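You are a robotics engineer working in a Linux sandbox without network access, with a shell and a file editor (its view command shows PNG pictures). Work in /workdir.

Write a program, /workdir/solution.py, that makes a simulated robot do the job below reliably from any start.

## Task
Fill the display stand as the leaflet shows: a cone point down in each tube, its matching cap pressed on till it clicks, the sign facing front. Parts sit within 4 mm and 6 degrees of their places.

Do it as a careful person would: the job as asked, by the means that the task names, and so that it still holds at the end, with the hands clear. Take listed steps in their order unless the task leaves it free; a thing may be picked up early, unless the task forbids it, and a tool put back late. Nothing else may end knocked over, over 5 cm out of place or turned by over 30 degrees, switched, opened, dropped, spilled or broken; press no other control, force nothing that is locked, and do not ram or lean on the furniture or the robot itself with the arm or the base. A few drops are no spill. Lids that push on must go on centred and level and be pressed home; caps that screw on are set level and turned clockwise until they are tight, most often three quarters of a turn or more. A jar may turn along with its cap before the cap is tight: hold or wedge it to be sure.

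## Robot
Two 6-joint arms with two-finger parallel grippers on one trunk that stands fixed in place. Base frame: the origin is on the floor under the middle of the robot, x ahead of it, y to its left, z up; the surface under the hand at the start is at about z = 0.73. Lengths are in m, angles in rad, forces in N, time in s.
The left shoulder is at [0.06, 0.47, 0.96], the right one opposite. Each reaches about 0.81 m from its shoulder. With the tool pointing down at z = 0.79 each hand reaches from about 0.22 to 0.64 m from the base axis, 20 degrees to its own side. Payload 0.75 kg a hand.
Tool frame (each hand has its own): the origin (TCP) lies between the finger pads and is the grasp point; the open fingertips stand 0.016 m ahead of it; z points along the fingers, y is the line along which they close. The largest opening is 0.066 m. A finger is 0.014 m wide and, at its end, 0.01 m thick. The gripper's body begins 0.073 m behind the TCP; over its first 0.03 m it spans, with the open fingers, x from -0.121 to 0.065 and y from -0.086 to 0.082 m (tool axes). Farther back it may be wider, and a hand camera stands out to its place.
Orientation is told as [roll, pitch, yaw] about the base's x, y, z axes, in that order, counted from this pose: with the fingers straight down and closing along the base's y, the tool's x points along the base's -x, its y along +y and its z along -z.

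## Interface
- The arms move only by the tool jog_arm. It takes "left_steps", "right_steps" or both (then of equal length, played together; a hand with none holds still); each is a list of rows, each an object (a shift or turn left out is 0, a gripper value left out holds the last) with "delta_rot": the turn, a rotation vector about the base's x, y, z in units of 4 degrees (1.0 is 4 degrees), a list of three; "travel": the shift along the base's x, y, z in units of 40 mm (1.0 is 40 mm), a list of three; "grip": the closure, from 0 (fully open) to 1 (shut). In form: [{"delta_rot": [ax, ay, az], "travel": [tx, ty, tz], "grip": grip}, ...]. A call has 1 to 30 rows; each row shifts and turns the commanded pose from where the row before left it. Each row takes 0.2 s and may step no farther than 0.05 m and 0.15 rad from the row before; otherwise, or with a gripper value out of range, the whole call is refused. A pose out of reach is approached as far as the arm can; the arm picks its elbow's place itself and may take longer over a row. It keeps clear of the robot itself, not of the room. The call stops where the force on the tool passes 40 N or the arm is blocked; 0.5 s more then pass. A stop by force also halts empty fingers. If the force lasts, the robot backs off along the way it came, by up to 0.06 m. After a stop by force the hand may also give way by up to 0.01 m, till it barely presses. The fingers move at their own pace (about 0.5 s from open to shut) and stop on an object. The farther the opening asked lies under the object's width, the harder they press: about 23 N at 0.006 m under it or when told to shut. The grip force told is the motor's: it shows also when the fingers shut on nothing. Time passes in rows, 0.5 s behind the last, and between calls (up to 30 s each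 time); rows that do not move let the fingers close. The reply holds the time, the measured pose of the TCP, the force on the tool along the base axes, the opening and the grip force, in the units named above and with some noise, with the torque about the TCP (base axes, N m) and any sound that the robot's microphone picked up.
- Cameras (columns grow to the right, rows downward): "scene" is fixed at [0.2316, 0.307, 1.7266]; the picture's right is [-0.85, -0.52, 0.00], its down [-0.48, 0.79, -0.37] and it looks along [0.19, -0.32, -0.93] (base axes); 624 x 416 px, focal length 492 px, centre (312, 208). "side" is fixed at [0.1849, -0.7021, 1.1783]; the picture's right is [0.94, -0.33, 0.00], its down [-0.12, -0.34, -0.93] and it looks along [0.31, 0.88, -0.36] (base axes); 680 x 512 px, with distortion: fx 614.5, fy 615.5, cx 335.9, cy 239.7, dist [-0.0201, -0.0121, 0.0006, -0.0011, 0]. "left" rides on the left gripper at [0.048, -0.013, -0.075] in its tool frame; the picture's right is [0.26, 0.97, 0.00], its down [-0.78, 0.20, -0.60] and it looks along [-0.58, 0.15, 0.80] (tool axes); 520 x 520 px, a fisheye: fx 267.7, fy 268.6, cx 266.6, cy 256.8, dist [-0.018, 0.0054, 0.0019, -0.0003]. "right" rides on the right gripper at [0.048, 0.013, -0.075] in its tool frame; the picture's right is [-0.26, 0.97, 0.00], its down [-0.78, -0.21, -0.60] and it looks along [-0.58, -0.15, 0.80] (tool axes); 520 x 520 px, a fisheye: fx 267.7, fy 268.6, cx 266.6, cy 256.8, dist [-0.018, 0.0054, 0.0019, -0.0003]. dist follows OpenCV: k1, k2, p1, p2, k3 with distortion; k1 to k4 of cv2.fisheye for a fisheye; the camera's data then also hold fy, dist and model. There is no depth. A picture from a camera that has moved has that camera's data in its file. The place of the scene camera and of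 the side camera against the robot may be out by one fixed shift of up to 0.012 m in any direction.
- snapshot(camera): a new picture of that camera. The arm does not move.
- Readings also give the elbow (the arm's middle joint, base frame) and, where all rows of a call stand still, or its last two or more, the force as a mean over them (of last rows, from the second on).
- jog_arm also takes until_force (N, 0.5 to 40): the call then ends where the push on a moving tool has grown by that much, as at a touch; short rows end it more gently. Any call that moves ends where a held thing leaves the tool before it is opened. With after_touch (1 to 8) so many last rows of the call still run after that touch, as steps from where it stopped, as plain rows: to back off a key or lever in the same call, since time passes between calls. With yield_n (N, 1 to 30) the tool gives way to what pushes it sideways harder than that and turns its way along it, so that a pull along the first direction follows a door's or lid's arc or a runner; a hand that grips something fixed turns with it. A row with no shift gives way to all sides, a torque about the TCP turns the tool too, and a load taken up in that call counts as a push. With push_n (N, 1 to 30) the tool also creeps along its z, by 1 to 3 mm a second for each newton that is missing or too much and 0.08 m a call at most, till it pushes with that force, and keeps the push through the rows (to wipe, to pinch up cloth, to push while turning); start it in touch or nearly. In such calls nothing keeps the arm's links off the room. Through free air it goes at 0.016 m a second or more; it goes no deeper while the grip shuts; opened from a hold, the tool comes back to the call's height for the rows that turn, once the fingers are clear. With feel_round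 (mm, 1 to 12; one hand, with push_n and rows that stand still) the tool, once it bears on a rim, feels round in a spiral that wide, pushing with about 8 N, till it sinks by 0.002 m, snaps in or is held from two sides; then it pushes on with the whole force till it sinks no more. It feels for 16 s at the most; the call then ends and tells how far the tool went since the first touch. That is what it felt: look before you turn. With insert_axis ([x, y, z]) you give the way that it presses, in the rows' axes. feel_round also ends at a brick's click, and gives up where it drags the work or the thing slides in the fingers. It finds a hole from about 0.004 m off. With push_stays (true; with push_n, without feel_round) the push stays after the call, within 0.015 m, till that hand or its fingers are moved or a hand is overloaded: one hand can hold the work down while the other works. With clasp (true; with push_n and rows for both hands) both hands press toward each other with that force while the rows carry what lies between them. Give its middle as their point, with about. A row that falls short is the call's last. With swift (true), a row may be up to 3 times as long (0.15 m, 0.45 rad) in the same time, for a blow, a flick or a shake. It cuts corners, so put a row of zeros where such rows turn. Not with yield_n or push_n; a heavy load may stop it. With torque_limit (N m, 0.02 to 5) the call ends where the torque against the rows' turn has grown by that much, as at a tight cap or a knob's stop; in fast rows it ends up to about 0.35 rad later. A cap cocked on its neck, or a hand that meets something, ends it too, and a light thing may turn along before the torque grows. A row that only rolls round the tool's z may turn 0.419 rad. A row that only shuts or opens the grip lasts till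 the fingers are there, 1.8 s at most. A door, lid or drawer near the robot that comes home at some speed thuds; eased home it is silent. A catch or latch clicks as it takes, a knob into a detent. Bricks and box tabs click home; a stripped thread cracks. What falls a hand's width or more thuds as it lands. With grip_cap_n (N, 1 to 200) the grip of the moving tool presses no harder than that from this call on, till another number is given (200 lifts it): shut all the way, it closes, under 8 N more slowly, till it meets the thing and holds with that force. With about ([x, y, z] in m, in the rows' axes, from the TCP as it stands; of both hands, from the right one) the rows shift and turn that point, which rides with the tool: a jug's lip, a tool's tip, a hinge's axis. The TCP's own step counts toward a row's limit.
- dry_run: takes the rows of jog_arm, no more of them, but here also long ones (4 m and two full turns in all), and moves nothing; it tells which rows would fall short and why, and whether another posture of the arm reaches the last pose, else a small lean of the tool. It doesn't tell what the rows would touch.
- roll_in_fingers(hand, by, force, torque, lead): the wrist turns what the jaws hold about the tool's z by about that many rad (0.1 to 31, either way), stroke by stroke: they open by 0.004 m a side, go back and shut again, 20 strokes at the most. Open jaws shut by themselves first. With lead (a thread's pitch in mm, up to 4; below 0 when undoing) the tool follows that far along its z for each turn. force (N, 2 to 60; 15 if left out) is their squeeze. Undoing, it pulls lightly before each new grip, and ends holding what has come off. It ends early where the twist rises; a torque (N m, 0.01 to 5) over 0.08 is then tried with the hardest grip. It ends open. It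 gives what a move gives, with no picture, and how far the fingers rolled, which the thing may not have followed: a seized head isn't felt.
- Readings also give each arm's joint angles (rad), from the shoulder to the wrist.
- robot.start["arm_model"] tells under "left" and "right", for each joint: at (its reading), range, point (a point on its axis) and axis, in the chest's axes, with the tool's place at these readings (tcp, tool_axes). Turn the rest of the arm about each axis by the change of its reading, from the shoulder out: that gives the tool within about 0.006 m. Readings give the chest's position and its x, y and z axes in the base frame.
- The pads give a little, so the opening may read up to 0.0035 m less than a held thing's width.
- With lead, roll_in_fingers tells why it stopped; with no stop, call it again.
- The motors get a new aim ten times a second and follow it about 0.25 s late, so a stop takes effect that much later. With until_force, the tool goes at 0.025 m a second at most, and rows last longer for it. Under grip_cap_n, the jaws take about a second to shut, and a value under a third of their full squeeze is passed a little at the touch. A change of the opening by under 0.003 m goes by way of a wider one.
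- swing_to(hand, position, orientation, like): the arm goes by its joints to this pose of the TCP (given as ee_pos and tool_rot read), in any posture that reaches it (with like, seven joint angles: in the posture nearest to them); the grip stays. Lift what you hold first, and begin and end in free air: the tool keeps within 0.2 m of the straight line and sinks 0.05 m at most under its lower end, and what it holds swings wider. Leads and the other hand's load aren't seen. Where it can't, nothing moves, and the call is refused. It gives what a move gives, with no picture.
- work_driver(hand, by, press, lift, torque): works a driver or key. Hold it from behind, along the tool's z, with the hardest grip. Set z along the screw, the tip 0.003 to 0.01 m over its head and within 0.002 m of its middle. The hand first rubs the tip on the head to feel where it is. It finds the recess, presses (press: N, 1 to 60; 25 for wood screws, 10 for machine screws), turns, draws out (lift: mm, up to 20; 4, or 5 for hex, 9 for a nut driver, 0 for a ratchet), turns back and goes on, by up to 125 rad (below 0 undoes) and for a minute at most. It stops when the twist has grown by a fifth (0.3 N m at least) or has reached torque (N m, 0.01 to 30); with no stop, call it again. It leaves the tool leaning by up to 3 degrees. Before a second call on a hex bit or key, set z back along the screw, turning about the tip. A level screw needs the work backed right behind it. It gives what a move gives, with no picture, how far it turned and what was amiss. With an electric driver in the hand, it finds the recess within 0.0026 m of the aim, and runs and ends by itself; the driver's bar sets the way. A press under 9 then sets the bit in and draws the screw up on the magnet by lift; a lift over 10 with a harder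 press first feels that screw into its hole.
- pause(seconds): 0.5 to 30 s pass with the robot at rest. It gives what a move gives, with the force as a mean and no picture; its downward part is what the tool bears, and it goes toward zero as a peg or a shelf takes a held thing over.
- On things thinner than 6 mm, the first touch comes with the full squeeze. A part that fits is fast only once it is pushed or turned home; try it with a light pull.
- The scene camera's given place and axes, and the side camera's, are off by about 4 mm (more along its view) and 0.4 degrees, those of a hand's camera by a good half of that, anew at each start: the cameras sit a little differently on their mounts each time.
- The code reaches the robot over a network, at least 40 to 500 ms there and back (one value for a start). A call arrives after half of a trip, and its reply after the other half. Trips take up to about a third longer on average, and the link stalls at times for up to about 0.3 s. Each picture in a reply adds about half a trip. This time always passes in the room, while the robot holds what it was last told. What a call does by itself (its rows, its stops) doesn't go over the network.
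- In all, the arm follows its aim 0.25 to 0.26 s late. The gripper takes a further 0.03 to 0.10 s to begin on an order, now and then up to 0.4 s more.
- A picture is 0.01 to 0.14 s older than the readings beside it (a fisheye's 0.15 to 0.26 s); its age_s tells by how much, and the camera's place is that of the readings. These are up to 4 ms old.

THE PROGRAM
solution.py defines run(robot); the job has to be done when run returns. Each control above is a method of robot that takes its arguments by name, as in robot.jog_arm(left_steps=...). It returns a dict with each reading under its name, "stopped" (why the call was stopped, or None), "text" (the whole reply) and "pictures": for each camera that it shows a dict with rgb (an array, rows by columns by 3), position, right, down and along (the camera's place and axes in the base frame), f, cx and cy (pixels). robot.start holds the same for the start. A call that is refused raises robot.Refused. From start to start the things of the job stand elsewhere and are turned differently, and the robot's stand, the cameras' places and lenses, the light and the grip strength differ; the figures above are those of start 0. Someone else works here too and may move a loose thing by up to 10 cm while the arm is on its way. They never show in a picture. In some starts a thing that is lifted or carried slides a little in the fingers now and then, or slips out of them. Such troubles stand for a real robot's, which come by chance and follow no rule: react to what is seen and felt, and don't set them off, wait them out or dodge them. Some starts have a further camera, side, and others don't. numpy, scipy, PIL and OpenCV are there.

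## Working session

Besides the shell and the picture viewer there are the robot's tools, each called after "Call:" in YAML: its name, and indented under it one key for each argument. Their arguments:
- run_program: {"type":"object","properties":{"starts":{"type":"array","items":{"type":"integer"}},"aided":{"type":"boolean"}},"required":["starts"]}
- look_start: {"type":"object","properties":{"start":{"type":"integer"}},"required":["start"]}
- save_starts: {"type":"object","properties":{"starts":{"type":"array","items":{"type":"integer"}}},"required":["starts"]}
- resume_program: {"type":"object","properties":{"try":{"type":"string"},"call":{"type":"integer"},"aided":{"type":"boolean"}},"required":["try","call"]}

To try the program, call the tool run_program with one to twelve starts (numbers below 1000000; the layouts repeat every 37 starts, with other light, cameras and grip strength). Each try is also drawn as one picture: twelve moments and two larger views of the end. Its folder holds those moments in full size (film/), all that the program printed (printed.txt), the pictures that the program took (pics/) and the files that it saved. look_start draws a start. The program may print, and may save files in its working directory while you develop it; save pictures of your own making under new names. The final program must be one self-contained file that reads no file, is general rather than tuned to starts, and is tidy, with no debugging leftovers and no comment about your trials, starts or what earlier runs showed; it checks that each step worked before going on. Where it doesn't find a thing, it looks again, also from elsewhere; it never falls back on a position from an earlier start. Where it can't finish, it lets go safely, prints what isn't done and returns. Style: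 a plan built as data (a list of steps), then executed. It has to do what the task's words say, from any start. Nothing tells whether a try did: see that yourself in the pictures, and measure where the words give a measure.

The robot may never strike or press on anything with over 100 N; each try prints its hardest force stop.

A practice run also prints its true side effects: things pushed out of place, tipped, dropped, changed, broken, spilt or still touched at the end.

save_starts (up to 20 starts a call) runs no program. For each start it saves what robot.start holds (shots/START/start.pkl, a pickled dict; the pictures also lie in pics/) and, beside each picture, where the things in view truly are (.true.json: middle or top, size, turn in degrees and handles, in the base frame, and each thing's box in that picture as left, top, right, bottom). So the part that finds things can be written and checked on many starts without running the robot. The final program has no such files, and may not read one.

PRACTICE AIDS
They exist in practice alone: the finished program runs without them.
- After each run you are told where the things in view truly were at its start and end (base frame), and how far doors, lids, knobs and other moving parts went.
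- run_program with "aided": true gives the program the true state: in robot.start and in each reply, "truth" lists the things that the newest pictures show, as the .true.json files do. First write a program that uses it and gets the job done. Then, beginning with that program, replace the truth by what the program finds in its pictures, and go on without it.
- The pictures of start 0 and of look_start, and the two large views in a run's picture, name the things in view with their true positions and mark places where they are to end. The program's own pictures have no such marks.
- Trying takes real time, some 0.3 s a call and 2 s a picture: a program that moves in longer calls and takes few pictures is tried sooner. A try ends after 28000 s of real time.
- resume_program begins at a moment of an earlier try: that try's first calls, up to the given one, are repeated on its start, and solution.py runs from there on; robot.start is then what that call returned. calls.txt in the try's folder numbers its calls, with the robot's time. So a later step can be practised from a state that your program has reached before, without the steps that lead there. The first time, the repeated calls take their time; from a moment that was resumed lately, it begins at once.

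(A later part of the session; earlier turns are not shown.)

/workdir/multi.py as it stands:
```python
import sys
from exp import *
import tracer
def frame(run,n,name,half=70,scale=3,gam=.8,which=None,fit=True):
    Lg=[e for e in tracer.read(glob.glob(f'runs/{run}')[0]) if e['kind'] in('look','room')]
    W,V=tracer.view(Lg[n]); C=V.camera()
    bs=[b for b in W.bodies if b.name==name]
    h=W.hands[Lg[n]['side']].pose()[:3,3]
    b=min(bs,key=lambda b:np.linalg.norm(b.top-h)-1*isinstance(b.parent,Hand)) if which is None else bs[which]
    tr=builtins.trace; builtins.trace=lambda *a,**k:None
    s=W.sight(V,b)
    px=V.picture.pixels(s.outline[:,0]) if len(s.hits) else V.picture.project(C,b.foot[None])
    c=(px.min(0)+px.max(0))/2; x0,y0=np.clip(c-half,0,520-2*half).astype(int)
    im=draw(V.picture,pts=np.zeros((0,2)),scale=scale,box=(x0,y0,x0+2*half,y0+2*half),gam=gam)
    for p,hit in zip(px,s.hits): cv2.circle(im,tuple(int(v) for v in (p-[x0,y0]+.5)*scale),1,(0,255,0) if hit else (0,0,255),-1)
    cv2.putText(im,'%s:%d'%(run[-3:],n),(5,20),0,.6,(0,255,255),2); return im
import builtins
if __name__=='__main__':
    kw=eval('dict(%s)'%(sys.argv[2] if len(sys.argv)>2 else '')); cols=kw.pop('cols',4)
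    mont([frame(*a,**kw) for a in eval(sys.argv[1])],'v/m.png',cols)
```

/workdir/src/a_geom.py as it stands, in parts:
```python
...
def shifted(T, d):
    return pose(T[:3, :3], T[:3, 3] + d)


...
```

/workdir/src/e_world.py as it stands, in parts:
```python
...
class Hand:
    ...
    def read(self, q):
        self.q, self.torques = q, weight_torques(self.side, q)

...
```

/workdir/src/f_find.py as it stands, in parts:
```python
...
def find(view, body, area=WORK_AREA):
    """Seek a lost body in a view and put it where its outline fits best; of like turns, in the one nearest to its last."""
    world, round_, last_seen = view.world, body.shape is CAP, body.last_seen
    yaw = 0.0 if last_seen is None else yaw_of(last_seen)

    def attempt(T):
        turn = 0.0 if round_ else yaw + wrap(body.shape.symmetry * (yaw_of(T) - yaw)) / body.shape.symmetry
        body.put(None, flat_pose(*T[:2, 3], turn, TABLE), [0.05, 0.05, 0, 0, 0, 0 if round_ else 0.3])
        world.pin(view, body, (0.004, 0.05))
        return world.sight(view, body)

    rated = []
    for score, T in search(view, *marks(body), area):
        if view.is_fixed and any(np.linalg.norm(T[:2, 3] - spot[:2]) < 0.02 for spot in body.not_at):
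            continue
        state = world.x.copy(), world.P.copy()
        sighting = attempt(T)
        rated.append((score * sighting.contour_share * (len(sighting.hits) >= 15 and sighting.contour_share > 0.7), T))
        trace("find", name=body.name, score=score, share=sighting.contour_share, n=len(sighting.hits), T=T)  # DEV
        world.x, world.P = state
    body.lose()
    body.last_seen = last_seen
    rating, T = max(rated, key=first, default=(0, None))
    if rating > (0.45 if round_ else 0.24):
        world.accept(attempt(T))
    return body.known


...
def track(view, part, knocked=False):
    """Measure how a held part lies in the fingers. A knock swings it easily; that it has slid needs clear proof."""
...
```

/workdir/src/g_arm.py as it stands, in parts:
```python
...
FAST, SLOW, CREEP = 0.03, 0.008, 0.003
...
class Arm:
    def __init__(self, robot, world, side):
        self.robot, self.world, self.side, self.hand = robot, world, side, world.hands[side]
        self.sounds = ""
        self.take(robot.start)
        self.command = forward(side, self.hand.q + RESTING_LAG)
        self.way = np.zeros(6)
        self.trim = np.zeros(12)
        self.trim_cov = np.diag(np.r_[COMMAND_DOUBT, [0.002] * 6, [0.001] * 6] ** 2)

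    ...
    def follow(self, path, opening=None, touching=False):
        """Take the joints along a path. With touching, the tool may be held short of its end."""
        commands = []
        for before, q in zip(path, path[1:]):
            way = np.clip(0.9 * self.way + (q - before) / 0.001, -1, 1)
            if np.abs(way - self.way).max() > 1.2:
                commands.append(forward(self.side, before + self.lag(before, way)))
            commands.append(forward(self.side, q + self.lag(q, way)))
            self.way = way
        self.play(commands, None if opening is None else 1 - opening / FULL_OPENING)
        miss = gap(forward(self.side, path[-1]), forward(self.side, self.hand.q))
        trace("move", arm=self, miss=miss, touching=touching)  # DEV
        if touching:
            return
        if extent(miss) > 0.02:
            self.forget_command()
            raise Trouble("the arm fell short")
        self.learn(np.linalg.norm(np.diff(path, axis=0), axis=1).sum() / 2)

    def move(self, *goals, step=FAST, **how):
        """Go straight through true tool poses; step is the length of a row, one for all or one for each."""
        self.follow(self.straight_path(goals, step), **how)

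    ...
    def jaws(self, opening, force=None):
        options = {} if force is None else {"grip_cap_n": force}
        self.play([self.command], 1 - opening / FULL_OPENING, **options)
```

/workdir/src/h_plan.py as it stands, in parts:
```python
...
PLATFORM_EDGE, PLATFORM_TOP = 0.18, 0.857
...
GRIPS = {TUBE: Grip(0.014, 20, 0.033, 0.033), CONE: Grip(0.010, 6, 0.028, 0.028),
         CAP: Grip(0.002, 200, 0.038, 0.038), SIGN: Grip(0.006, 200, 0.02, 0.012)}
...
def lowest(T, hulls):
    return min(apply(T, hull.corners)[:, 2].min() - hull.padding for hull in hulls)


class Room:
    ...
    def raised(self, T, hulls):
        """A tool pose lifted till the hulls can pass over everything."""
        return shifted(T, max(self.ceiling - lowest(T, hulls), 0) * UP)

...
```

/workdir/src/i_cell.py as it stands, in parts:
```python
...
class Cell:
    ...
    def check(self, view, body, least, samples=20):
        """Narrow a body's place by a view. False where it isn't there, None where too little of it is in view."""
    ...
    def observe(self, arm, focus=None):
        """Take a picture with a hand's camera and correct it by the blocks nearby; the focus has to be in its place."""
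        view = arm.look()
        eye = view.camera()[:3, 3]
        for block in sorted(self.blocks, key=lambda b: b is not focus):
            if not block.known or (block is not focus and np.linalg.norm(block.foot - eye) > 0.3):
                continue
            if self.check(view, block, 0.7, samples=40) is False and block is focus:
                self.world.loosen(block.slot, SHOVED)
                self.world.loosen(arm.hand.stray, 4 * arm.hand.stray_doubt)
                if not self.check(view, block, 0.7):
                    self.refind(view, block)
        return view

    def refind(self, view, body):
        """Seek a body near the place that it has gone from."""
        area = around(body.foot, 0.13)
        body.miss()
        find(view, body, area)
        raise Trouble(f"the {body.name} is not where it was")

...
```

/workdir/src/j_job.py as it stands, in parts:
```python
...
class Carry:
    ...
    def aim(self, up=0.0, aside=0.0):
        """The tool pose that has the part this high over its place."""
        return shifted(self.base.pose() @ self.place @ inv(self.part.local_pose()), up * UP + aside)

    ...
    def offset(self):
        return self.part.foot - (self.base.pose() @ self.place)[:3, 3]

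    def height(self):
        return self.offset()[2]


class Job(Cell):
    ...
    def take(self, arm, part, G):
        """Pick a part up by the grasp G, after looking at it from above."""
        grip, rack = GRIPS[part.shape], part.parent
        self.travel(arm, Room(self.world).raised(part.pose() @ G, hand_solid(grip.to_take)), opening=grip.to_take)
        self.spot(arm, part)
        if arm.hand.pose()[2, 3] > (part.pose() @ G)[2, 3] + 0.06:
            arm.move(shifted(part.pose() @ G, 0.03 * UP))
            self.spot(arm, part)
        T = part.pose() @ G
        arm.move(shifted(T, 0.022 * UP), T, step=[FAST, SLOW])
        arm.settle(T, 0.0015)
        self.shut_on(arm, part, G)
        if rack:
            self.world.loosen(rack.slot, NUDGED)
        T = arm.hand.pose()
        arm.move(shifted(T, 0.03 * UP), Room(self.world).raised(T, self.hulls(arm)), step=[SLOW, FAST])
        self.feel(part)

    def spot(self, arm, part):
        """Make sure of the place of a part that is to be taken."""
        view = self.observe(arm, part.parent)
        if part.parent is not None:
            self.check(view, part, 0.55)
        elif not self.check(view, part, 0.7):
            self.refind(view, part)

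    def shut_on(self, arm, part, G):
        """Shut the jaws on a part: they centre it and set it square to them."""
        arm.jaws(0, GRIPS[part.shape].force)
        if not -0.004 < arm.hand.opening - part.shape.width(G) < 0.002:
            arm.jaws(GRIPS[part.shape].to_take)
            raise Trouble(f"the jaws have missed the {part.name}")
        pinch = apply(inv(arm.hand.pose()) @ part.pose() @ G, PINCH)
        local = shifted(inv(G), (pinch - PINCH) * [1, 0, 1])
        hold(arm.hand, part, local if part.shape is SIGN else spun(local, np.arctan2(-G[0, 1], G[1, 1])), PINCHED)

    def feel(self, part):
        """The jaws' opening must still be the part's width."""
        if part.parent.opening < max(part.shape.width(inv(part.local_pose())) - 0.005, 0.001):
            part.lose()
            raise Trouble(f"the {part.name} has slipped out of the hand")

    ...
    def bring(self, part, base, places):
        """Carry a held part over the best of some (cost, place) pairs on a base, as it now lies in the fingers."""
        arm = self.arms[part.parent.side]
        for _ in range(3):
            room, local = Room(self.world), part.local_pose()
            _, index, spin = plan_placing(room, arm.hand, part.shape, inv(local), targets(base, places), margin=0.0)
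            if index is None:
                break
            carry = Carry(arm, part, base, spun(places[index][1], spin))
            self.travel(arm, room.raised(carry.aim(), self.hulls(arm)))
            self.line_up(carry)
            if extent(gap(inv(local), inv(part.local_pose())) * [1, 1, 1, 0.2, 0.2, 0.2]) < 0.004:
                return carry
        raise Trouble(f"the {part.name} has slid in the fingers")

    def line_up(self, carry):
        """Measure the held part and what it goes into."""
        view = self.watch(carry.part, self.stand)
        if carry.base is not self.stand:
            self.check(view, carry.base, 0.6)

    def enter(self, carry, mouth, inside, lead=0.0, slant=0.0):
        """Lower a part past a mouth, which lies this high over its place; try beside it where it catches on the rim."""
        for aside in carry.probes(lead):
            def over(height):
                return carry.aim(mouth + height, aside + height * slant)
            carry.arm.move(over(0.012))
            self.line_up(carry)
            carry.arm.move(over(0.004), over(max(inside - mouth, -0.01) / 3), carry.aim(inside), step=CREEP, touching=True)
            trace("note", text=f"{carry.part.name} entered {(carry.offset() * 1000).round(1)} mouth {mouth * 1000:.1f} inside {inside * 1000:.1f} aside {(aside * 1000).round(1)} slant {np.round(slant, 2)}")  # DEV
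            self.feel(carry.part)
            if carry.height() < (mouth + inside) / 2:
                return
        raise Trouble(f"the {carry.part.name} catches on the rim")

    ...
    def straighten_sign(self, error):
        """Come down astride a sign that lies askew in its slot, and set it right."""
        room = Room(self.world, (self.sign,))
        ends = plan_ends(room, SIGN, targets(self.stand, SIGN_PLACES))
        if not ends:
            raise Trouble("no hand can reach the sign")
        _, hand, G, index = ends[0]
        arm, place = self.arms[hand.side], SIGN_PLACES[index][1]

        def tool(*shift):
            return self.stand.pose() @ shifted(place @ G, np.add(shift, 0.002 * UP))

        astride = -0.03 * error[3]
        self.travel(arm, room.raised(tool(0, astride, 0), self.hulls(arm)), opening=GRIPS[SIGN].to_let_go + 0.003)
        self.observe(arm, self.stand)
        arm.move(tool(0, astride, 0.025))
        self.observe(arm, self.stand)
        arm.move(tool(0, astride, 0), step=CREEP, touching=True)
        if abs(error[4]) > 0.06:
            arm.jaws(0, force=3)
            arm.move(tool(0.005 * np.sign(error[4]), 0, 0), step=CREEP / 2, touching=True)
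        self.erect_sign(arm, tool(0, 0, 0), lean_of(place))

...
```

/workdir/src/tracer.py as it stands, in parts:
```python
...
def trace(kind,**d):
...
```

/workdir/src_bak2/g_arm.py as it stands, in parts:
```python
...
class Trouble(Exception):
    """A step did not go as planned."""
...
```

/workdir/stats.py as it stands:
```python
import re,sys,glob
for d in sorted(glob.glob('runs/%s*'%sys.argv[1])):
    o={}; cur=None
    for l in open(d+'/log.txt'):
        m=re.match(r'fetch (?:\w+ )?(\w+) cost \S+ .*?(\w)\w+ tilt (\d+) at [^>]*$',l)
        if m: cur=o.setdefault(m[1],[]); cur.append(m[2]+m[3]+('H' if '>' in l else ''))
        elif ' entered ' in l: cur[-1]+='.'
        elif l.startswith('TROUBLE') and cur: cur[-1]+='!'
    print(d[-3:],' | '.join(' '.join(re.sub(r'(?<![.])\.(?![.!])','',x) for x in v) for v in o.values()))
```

```bash
cd /workdir; python - <<'E'
import re
def sub(f,a,b):
    s=open('src/'+f).read(); assert s.count(a)==1,(f,a,s.count(a)); open('src/'+f,'w').write(s.replace(a,b))
sub('h_plan.py','''        """A tool pose lifted till the hulls can pass over everything."""
        return shifted(T, max(self.ceiling - lowest(T, hulls), 0) * UP)''','''        """A tool pose lifted till the hulls can pass over everything, and drawn away from the robot's platform."""
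        return shifted(T, np.maximum([PLATFORM_EDGE + 0.03 - T[0, 3], 0, self.ceiling - lowest(T, hulls)], 0))''')
sub('i_cell.py','''            if self.check(view, block, 0.7, samples=40) is False and block is focus:''','''            if self.check(view, block, 0.62, samples=40) is False and block is focus:''')
sub('j_job.py','''        if part.parent is not None:
            self.check(view, part, 0.55)
        elif not self.check(view, part, 0.7):
            self.refind(view, part)''','''        if self.check(view, part, 0.55) is False and part.parent is None:
            self.refind(view, part)''')
sub('f_find.py','''        rated.append((score * sighting.contour_share * (len(sighting.hits) >= 15 and sighting.contour_share > 0.7), T))''','''        fits = len(sighting.hits) >= 15 and sighting.contour_share > (0.7 if view.is_fixed else 0.6)
        rated.append((score * sighting.contour_share * fits, T))''')
sub('g_arm.py','''        self.sounds = ""
''','''        self.sounds, self.has_touched = "", False
''')
sub('g_arm.py','''        if touching:
            return
''','''        if touching:
            self.has_touched = True
            return
''')
sub('j_job.py','''        self.feel(part)
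        view = self.observe(self.arms[part.parent.side], focus)
        track(view, part)
        return view''','''        self.feel(part)
        arm = self.arms[part.parent.side]
        view = self.observe(arm, focus)
        track(view, part, knocked=arm.has_touched)
        arm.has_touched = False
        return view''')
sub('j_job.py','''        arm.jaws(0, GRIPS[part.shape].force)
''','''        arm.jaws(0, GRIPS[part.shape].force)
        arm.has_touched = False
''')
sub('j_job.py','''            if carry.height() < (mouth + inside) / 2:''','''            if carry.height() < max((mouth + inside) / 2, 0.003):''')
sub('j_job.py','''        self.line_up(carry)
        trace("note", text=f"seen {(carry.offset() * 1000).round(1)}")  # DEV
        if np.linalg.norm(carry.offset()[:2]) > TUBE.r_top or carry.height() > mouth - 0.005:
            raise Trouble(f"the {carry.part.name} has missed its hole")
        carry.arm.move(carry.aim(), step=1.5 * SLOW, touching=True)
        trace("note", text=f"down {(carry.offset() * 1000).round(1)}")  # DEV
''','''        if carry.part.shape is CONE:
            self.line_up(carry)
            trace("note", text=f"seen {(carry.offset() * 1000).round(1)}")  # DEV
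            if np.linalg.norm(carry.offset()[:2]) > TUBE.r_top or carry.height() > mouth - 0.005:
                raise Trouble(f"the {carry.part.name} has missed its tube")
        carry.arm.move(carry.aim(), step=1.5 * SLOW, touching=True)
        trace("note", text=f"down {(carry.offset() * 1000).round(1)}")  # DEV
        if carry.height() > 0.01:
            raise Trouble(f"the {carry.part.name} sticks on its way down")
''')
sub('j_job.py','''tool(0.005 * np.sign(error[4]), 0, 0)''','''tool((0.002 + abs(error[0])) * np.sign(error[4]), 0, 0)''')
E
grep -h "^down" runs/019*/log.txt runs/020*/log.txt | tr -d '[]' | awk '{print $4}' | sort -n | tail -12 | tr '\n' ' '; for k in cone cap sign; do echo == $k; python held.py 020 $k; done
```

```text
2.6 2.9 3.8 4.1 4.1 4.6 4.6 5.1 6.2 7. 9.5 11.5 == cone
60 first look mean/sd [-0.0152  0.0003 -0.      0.0012] [0.0123 0.0005 0.0004 0.0008]
124 cone 69:4/-0.0,2.8(9,10) 70:6/-0.0,2.8(8,10) *71:SW-76/0.8,3.4(9,9) *72:SW-109/1.6,3.4(10,10)
124 cone 76:-19/0.2,1.0(8,10) 77:-18/0.3,1.0(8,9) *78:SW-7/0.5,2.8(9,9)
125 cone 60:-65/0.5,-1.7(8,10) 61:-64/0.8,-1.9(8,10) *62:-64/1.0,-2.0(9,10)
129 cone 63:-18/0.8,2.9(10,10) 64:-19/0.8,2.9(10,10) *65:-19/0.8,2.9(10,10)
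129 cone 75:-43/0.5,1.8(10,10) 76:-43/0.4,1.9(10,10) *77:SW-66/0.4,2.1(10,10)
147 cone 61:-23/0.6,1.3(10,10) 62:-23/0.8,1.3(10,10) *63:-23/0.8,1.2(10,10) 66:SW-117/1.4,1.3(10,10) 67:-116/1.7,1.1(10,10) 68:-115/1.9,1.0(9,9) *69:SW-114/2.1,0.9(9,10)
== cap
58 first look mean/sd [-0.0005 -0.0001 -0.      0.0004] [0.0205 0.0008 0.0001 0.0007]
131 white cap 87:61/0.3,0.6(8,9) 88:68/0.3,0.7(9,9)
131 pink cap 97:68/-0.0,-0.7(9,10) 98:82/0.2,-1.1(7,8)
147 white cap 93:SW98/0.2,0.3(9,9) 94:98/0.2,0.3(9,9)
== sign
17 first look mean/sd [ 0.0005  0.0001 -0.0001  0.0002] [0.0113 0.0004 0.0001 0.0005]
131 sign 127:-6/0.3,0.3(9,10) 128:SW39/1.0,1.0(10,10)
```

```bash
cd /workdir; python stats.py 020 | cut -c1-250; sed -n '/look 91 /,/look 100 /p' runs/020_start147/log.txt | grep -v "rack\|holder" | cut -c1-150
```

```text
118 l10 l10 l10 l10! l10.. l15 l15 | r40 l30 r20 l40 l35 r30 | l0 l0 l25 l0 l25! l25! l25! l25 l25 | r0
121 l15 l15 l20 l20 l25 l30... | l30 r25 r20 l40 l35 r30 | l0 l0 r15 l20! l20! l20! l20! l20!
123 l25 l25.. l25 l30 l35.. l35 | r60 l35 l40 l45 l40 l45 | l15 l5 l0 l20 l15 l5 | r25
124 l45.. l35.! l37! l36 l30... l55 l45 l40 | r65 l35 l35 r50.. l45 l40 | l40 l30 l20 r45! r45! r40.. l40 l30.. | l70H...
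125 l40 l40 l40 l30 l35! l37 l30 | l55 l45 r40 r60 r45 r35 | r30 l30 l30 l20 l20! l20 l20 | r40H..
129 l15! l16 l15 l15 l15 l15 l15 | r15 r10 r10 r25 r20 r20 | l0..... l0 l5... l0 l25 l30 | r10
131 l15 l15 l15 l15.. l15 l15.. | r55 l40 r35 l45 r45 r35 | l5 l0! l0 l5 l0 l0 l0 | r25H
132 l35! l35H! l35H! l35H! l34.!
134 l50 l40.. l35.. r40H.! r44.. l55 l50.......! l56.!
145 l10.... l10.... l10 l15 l10 l15... | r40 l25 r20 l30 l30 r20 | l0 l0 l0! l25! l25.. l0 l0 l0 | r15.......! r17
147 l20 l20 l20 l15 l10 l10 | l30 l30 l30 l35.! l34 l35 r40 | l10.... l10 l5 l0 l0 l0 | r25H
148 l20.... l15.. l15.. l30 l25 l20.! l19 | r45 l40 r30 r35 r30 r20.. | l10 l5 l5 l20 l15 l10.. | l20H.!
  look 91 left
    white cap 0.88(0.87)/52 s1.4 x 5.9 1.2 0.0 0.0 0.0 0.0
   move l t576 miss 0.5 0.7 0.5 w38.0
  look 92 left
    white cap 0.87(0.86)/52 s1.7 x 5.2 0.9 0.0 -0.0 0.0 0.0
   move l t578 miss 0.8 1.1 0.1 w38.0
   jaws 23.6 F 33.4
   move l t583 miss -1.0 -0.5 0.8 w23.6
   move l t587 miss 0.6 0.5 -3.3 w23.6
  look 93 left
    stand 0.86(0.93)/133 s0.8 x 2.1 -1.6 0.0 0.0 -0.0 8.8
    white cap 0.82(0.84)/28 s2.6 x 0.3 0.1 0.2 -2.8 75.4 0.0
    tube 0.84(0.91)/44 s0.9 x -0.1 -0.3 -0.1 3.0 1.7 -0.0
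   move l t590 miss 0.2 -1.6 -1.3 w23.6
  look 94 left
    stand 0.76(0.88)/117 s1.4 x 2.1 -1.6 0.0 0.0 -0.0 8.3
    white cap 0.86(0.88)/29 s0.8 x 0.3 0.1 0.2 -5.0 84.1 0.0
    tube 0.78(0.80)/37 s0.3 x -0.1 -0.3 -0.1 3.1 2.0 -0.0
   move l t594 miss 0.3 0.2 0.9 T w23.6
white cap entered [0.4 0.2 2.8] mouth 9.0 inside 2.0 aside [-0.3  0.3  0. ] slant 0.0 (t594)
   heard snap stopped None
press 5: [-0.9  1.2 -1.8  0.7  0.2 -3.4] snap (t595)
   jaws 38.2 F 0.0
   move l t600 miss -1.6 -0.6 -0.6 w38.2
  look 95 left
    stand 0.74(0.87)/117 s0.6 x 2.3 -1.5 0.0 0.0 -0.0 7.1
    white cap 0.85(0.85)/52 s0.8 x -0.2 0.0 0.2 -0.3 -1.3 0.0
== press a brown cap on tube 1 (t600)
fetch brown cap cost 0.82 left tilt 5 at [ 0.  0. 13.] (t600)
   move l t603 miss -0.1 0.3 -0.3 w38.2
   move l t606 miss -0.7 -1.1 2.1 w38.2
  look 96 left
    brown cap 0.96(0.97)/52 s0.7 x 9.0 -0.3 -0.0 0.0 0.0 0.0
   move l t609 miss 0.2 1.0 0.2 w38.2
  look 97 left
    stand 0.41(0.71)/51 s1.4 x 2.2 -1.6 0.0 0.0 -0.0 6.8
    brown cap 0.92(0.91)/52 s0.7 x 8.8 -0.2 -0.0 0.0 0.0 0.0
   move l t612 miss 0.2 -1.3 1.5 w38.2
   move l t613 miss -1.1 -0.5 -0.2 w38.2
   jaws 23.1 F 32.8
   move l t618 miss 0.3 -1.1 -0.4 w23.1
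   move l t621 miss -0.6 0.7 -1.2 w23.1
  look 98 left
    stand 0.92(0.96)/157 s1.0 x 2.2 -1.6 0.0 0.0 -0.0 6.5
    brown cap 0.92(0.96)/26 s0.5 x -0.0 0.0 0.4 -0.7 7.0 0.0
    tube 0.81(0.90)/42 s0.3 x -0.3 -0.3 -0.1 3.0 1.6 -0.0
   move l t623 miss 1.2 -0.4 -1.3 w23.1
  look 99 left
    stand 0.84(0.92)/160 s3.9 x 2.2 -1.3 0.0 0.0 -0.0 6.2
    brown cap 0.85(0.92)/26 s0.6 x -0.2 0.0 0.6 -0.6 10.5 -0.0
    tube 0.88(0.94)/33 s0.5 x -0.3 -0.4 -0.1 2.8 2.9 -0.0
   move l t627 miss 0.3 0.8 0.3 T w23.1
brown cap entered [0.2 0.8 2.3] mouth 9.0 inside 2.0 aside [-0.3  0.2  0. ] slant 0.0 (t627)
   heard snap stopped None
press 5: [ 0.1  0.8 -0.6 -1.   0.1 -1.7] snap (t628)
   jaws 38.4 F 0.0
   move l t633 miss -0.3 0.0 -0.9 w38.4
  look 100 left
```

```bash
cd /workdir; python multi.py "[('020*147',93,'white cap'),('020*147',94,'white cap'),('020*147',98,'brown cap'),('020*131',87,'white cap'),('020*131',97,'pink cap'),('020*131',98,'pink cap')]" "half=70,scale=3,cols=3"; grep -n "cap entered" runs/020_start129/log.txt | head -12 | cut -c1-140;  grep -n "cap entered" runs/020_start147/log.txt | head -5 | cut -c1-140
```

```text
556:pink cap entered [ 0.1 -2.4  8.1] mouth 9.0 inside 2.0 aside [-0.1  0.2  0. ] slant 0.0 (t497)
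564:pink cap entered [ 1.4 -2.6  9.4] mouth 9.0 inside 2.0 aside [-1.1  1.1  0. ] slant 0.0 (t503)
571:pink cap entered [ 1.  -1.9  6.6] mouth 9.0 inside 2.0 aside [ 0.8 -0.6  0. ] slant 0.0 (t508)
580:pink cap entered [ 2.9 -2.5  8.6] mouth 9.0 inside 2.0 aside [-2.1  2.   0. ] slant 0.0 (t515)
587:pink cap entered [1.2 0.8 1.7] mouth 9.0 inside 2.0 aside [-0.9 -0.7  0. ] slant 0.0 (t520)
622:white cap entered [ 0.5 -0.8  2.9] mouth 9.0 inside 2.0 aside [-0.1  0.3  0. ] slant 0.0 (t554)
660:brown cap entered [ 1.6 -1.9  8.6] mouth 9.0 inside 2.0 aside [-0.2  0.4  0. ] slant 0.0 (t588)
667:brown cap entered [ 2.3 -2.8  8. ] mouth 9.0 inside 2.0 aside [-1.1  1.3  0. ] slant 0.0 (t593)
674:brown cap entered [-0.6 -0.1  2.7] mouth 9.0 inside 2.0 aside [ 0.7 -0.5  0. ] slant 0.0 (t598)
706:pink cap entered [-0.2 -0.9  2.8] mouth 9.0 inside 2.0 aside [-0.2  0.3  0. ] slant 0.0 (t627)
738:white cap entered [-0.8  0.1  2.2] mouth 9.0 inside 2.0 aside [-0.4  0.6  0. ] slant 0.0 (t665)
773:brown cap entered [1.1 0.1 2.5] mouth 9.0 inside 2.0 aside [-0.4  0.6  0. ] slant 0.0 (t707)
609:pink cap entered [ 1.4 -1.1  7.8] mouth 9.0 inside 2.0 aside [-0.3  0.2  0. ] slant 0.0 (t544)
617:pink cap entered [ 1.7 -1.7  8. ] mouth 9.0 inside 2.0 aside [-1.5  0.7  0. ] slant 0.0 (t550)
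625:pink cap entered [0.8 0.2 5.6] mouth 9.0 inside 2.0 aside [ 0.9 -0.4  0. ] slant 0.0 (t555)
633:pink cap entered [-0.2  0.2  2.1] mouth 9.0 inside 2.0 aside [-2.7  1.3  0. ] slant 0.0 (t560)
665:white cap entered [0.4 0.2 2.8] mouth 9.0 inside 2.0 aside [-0.3  0.3  0. ] slant 0.0 (t594)
```

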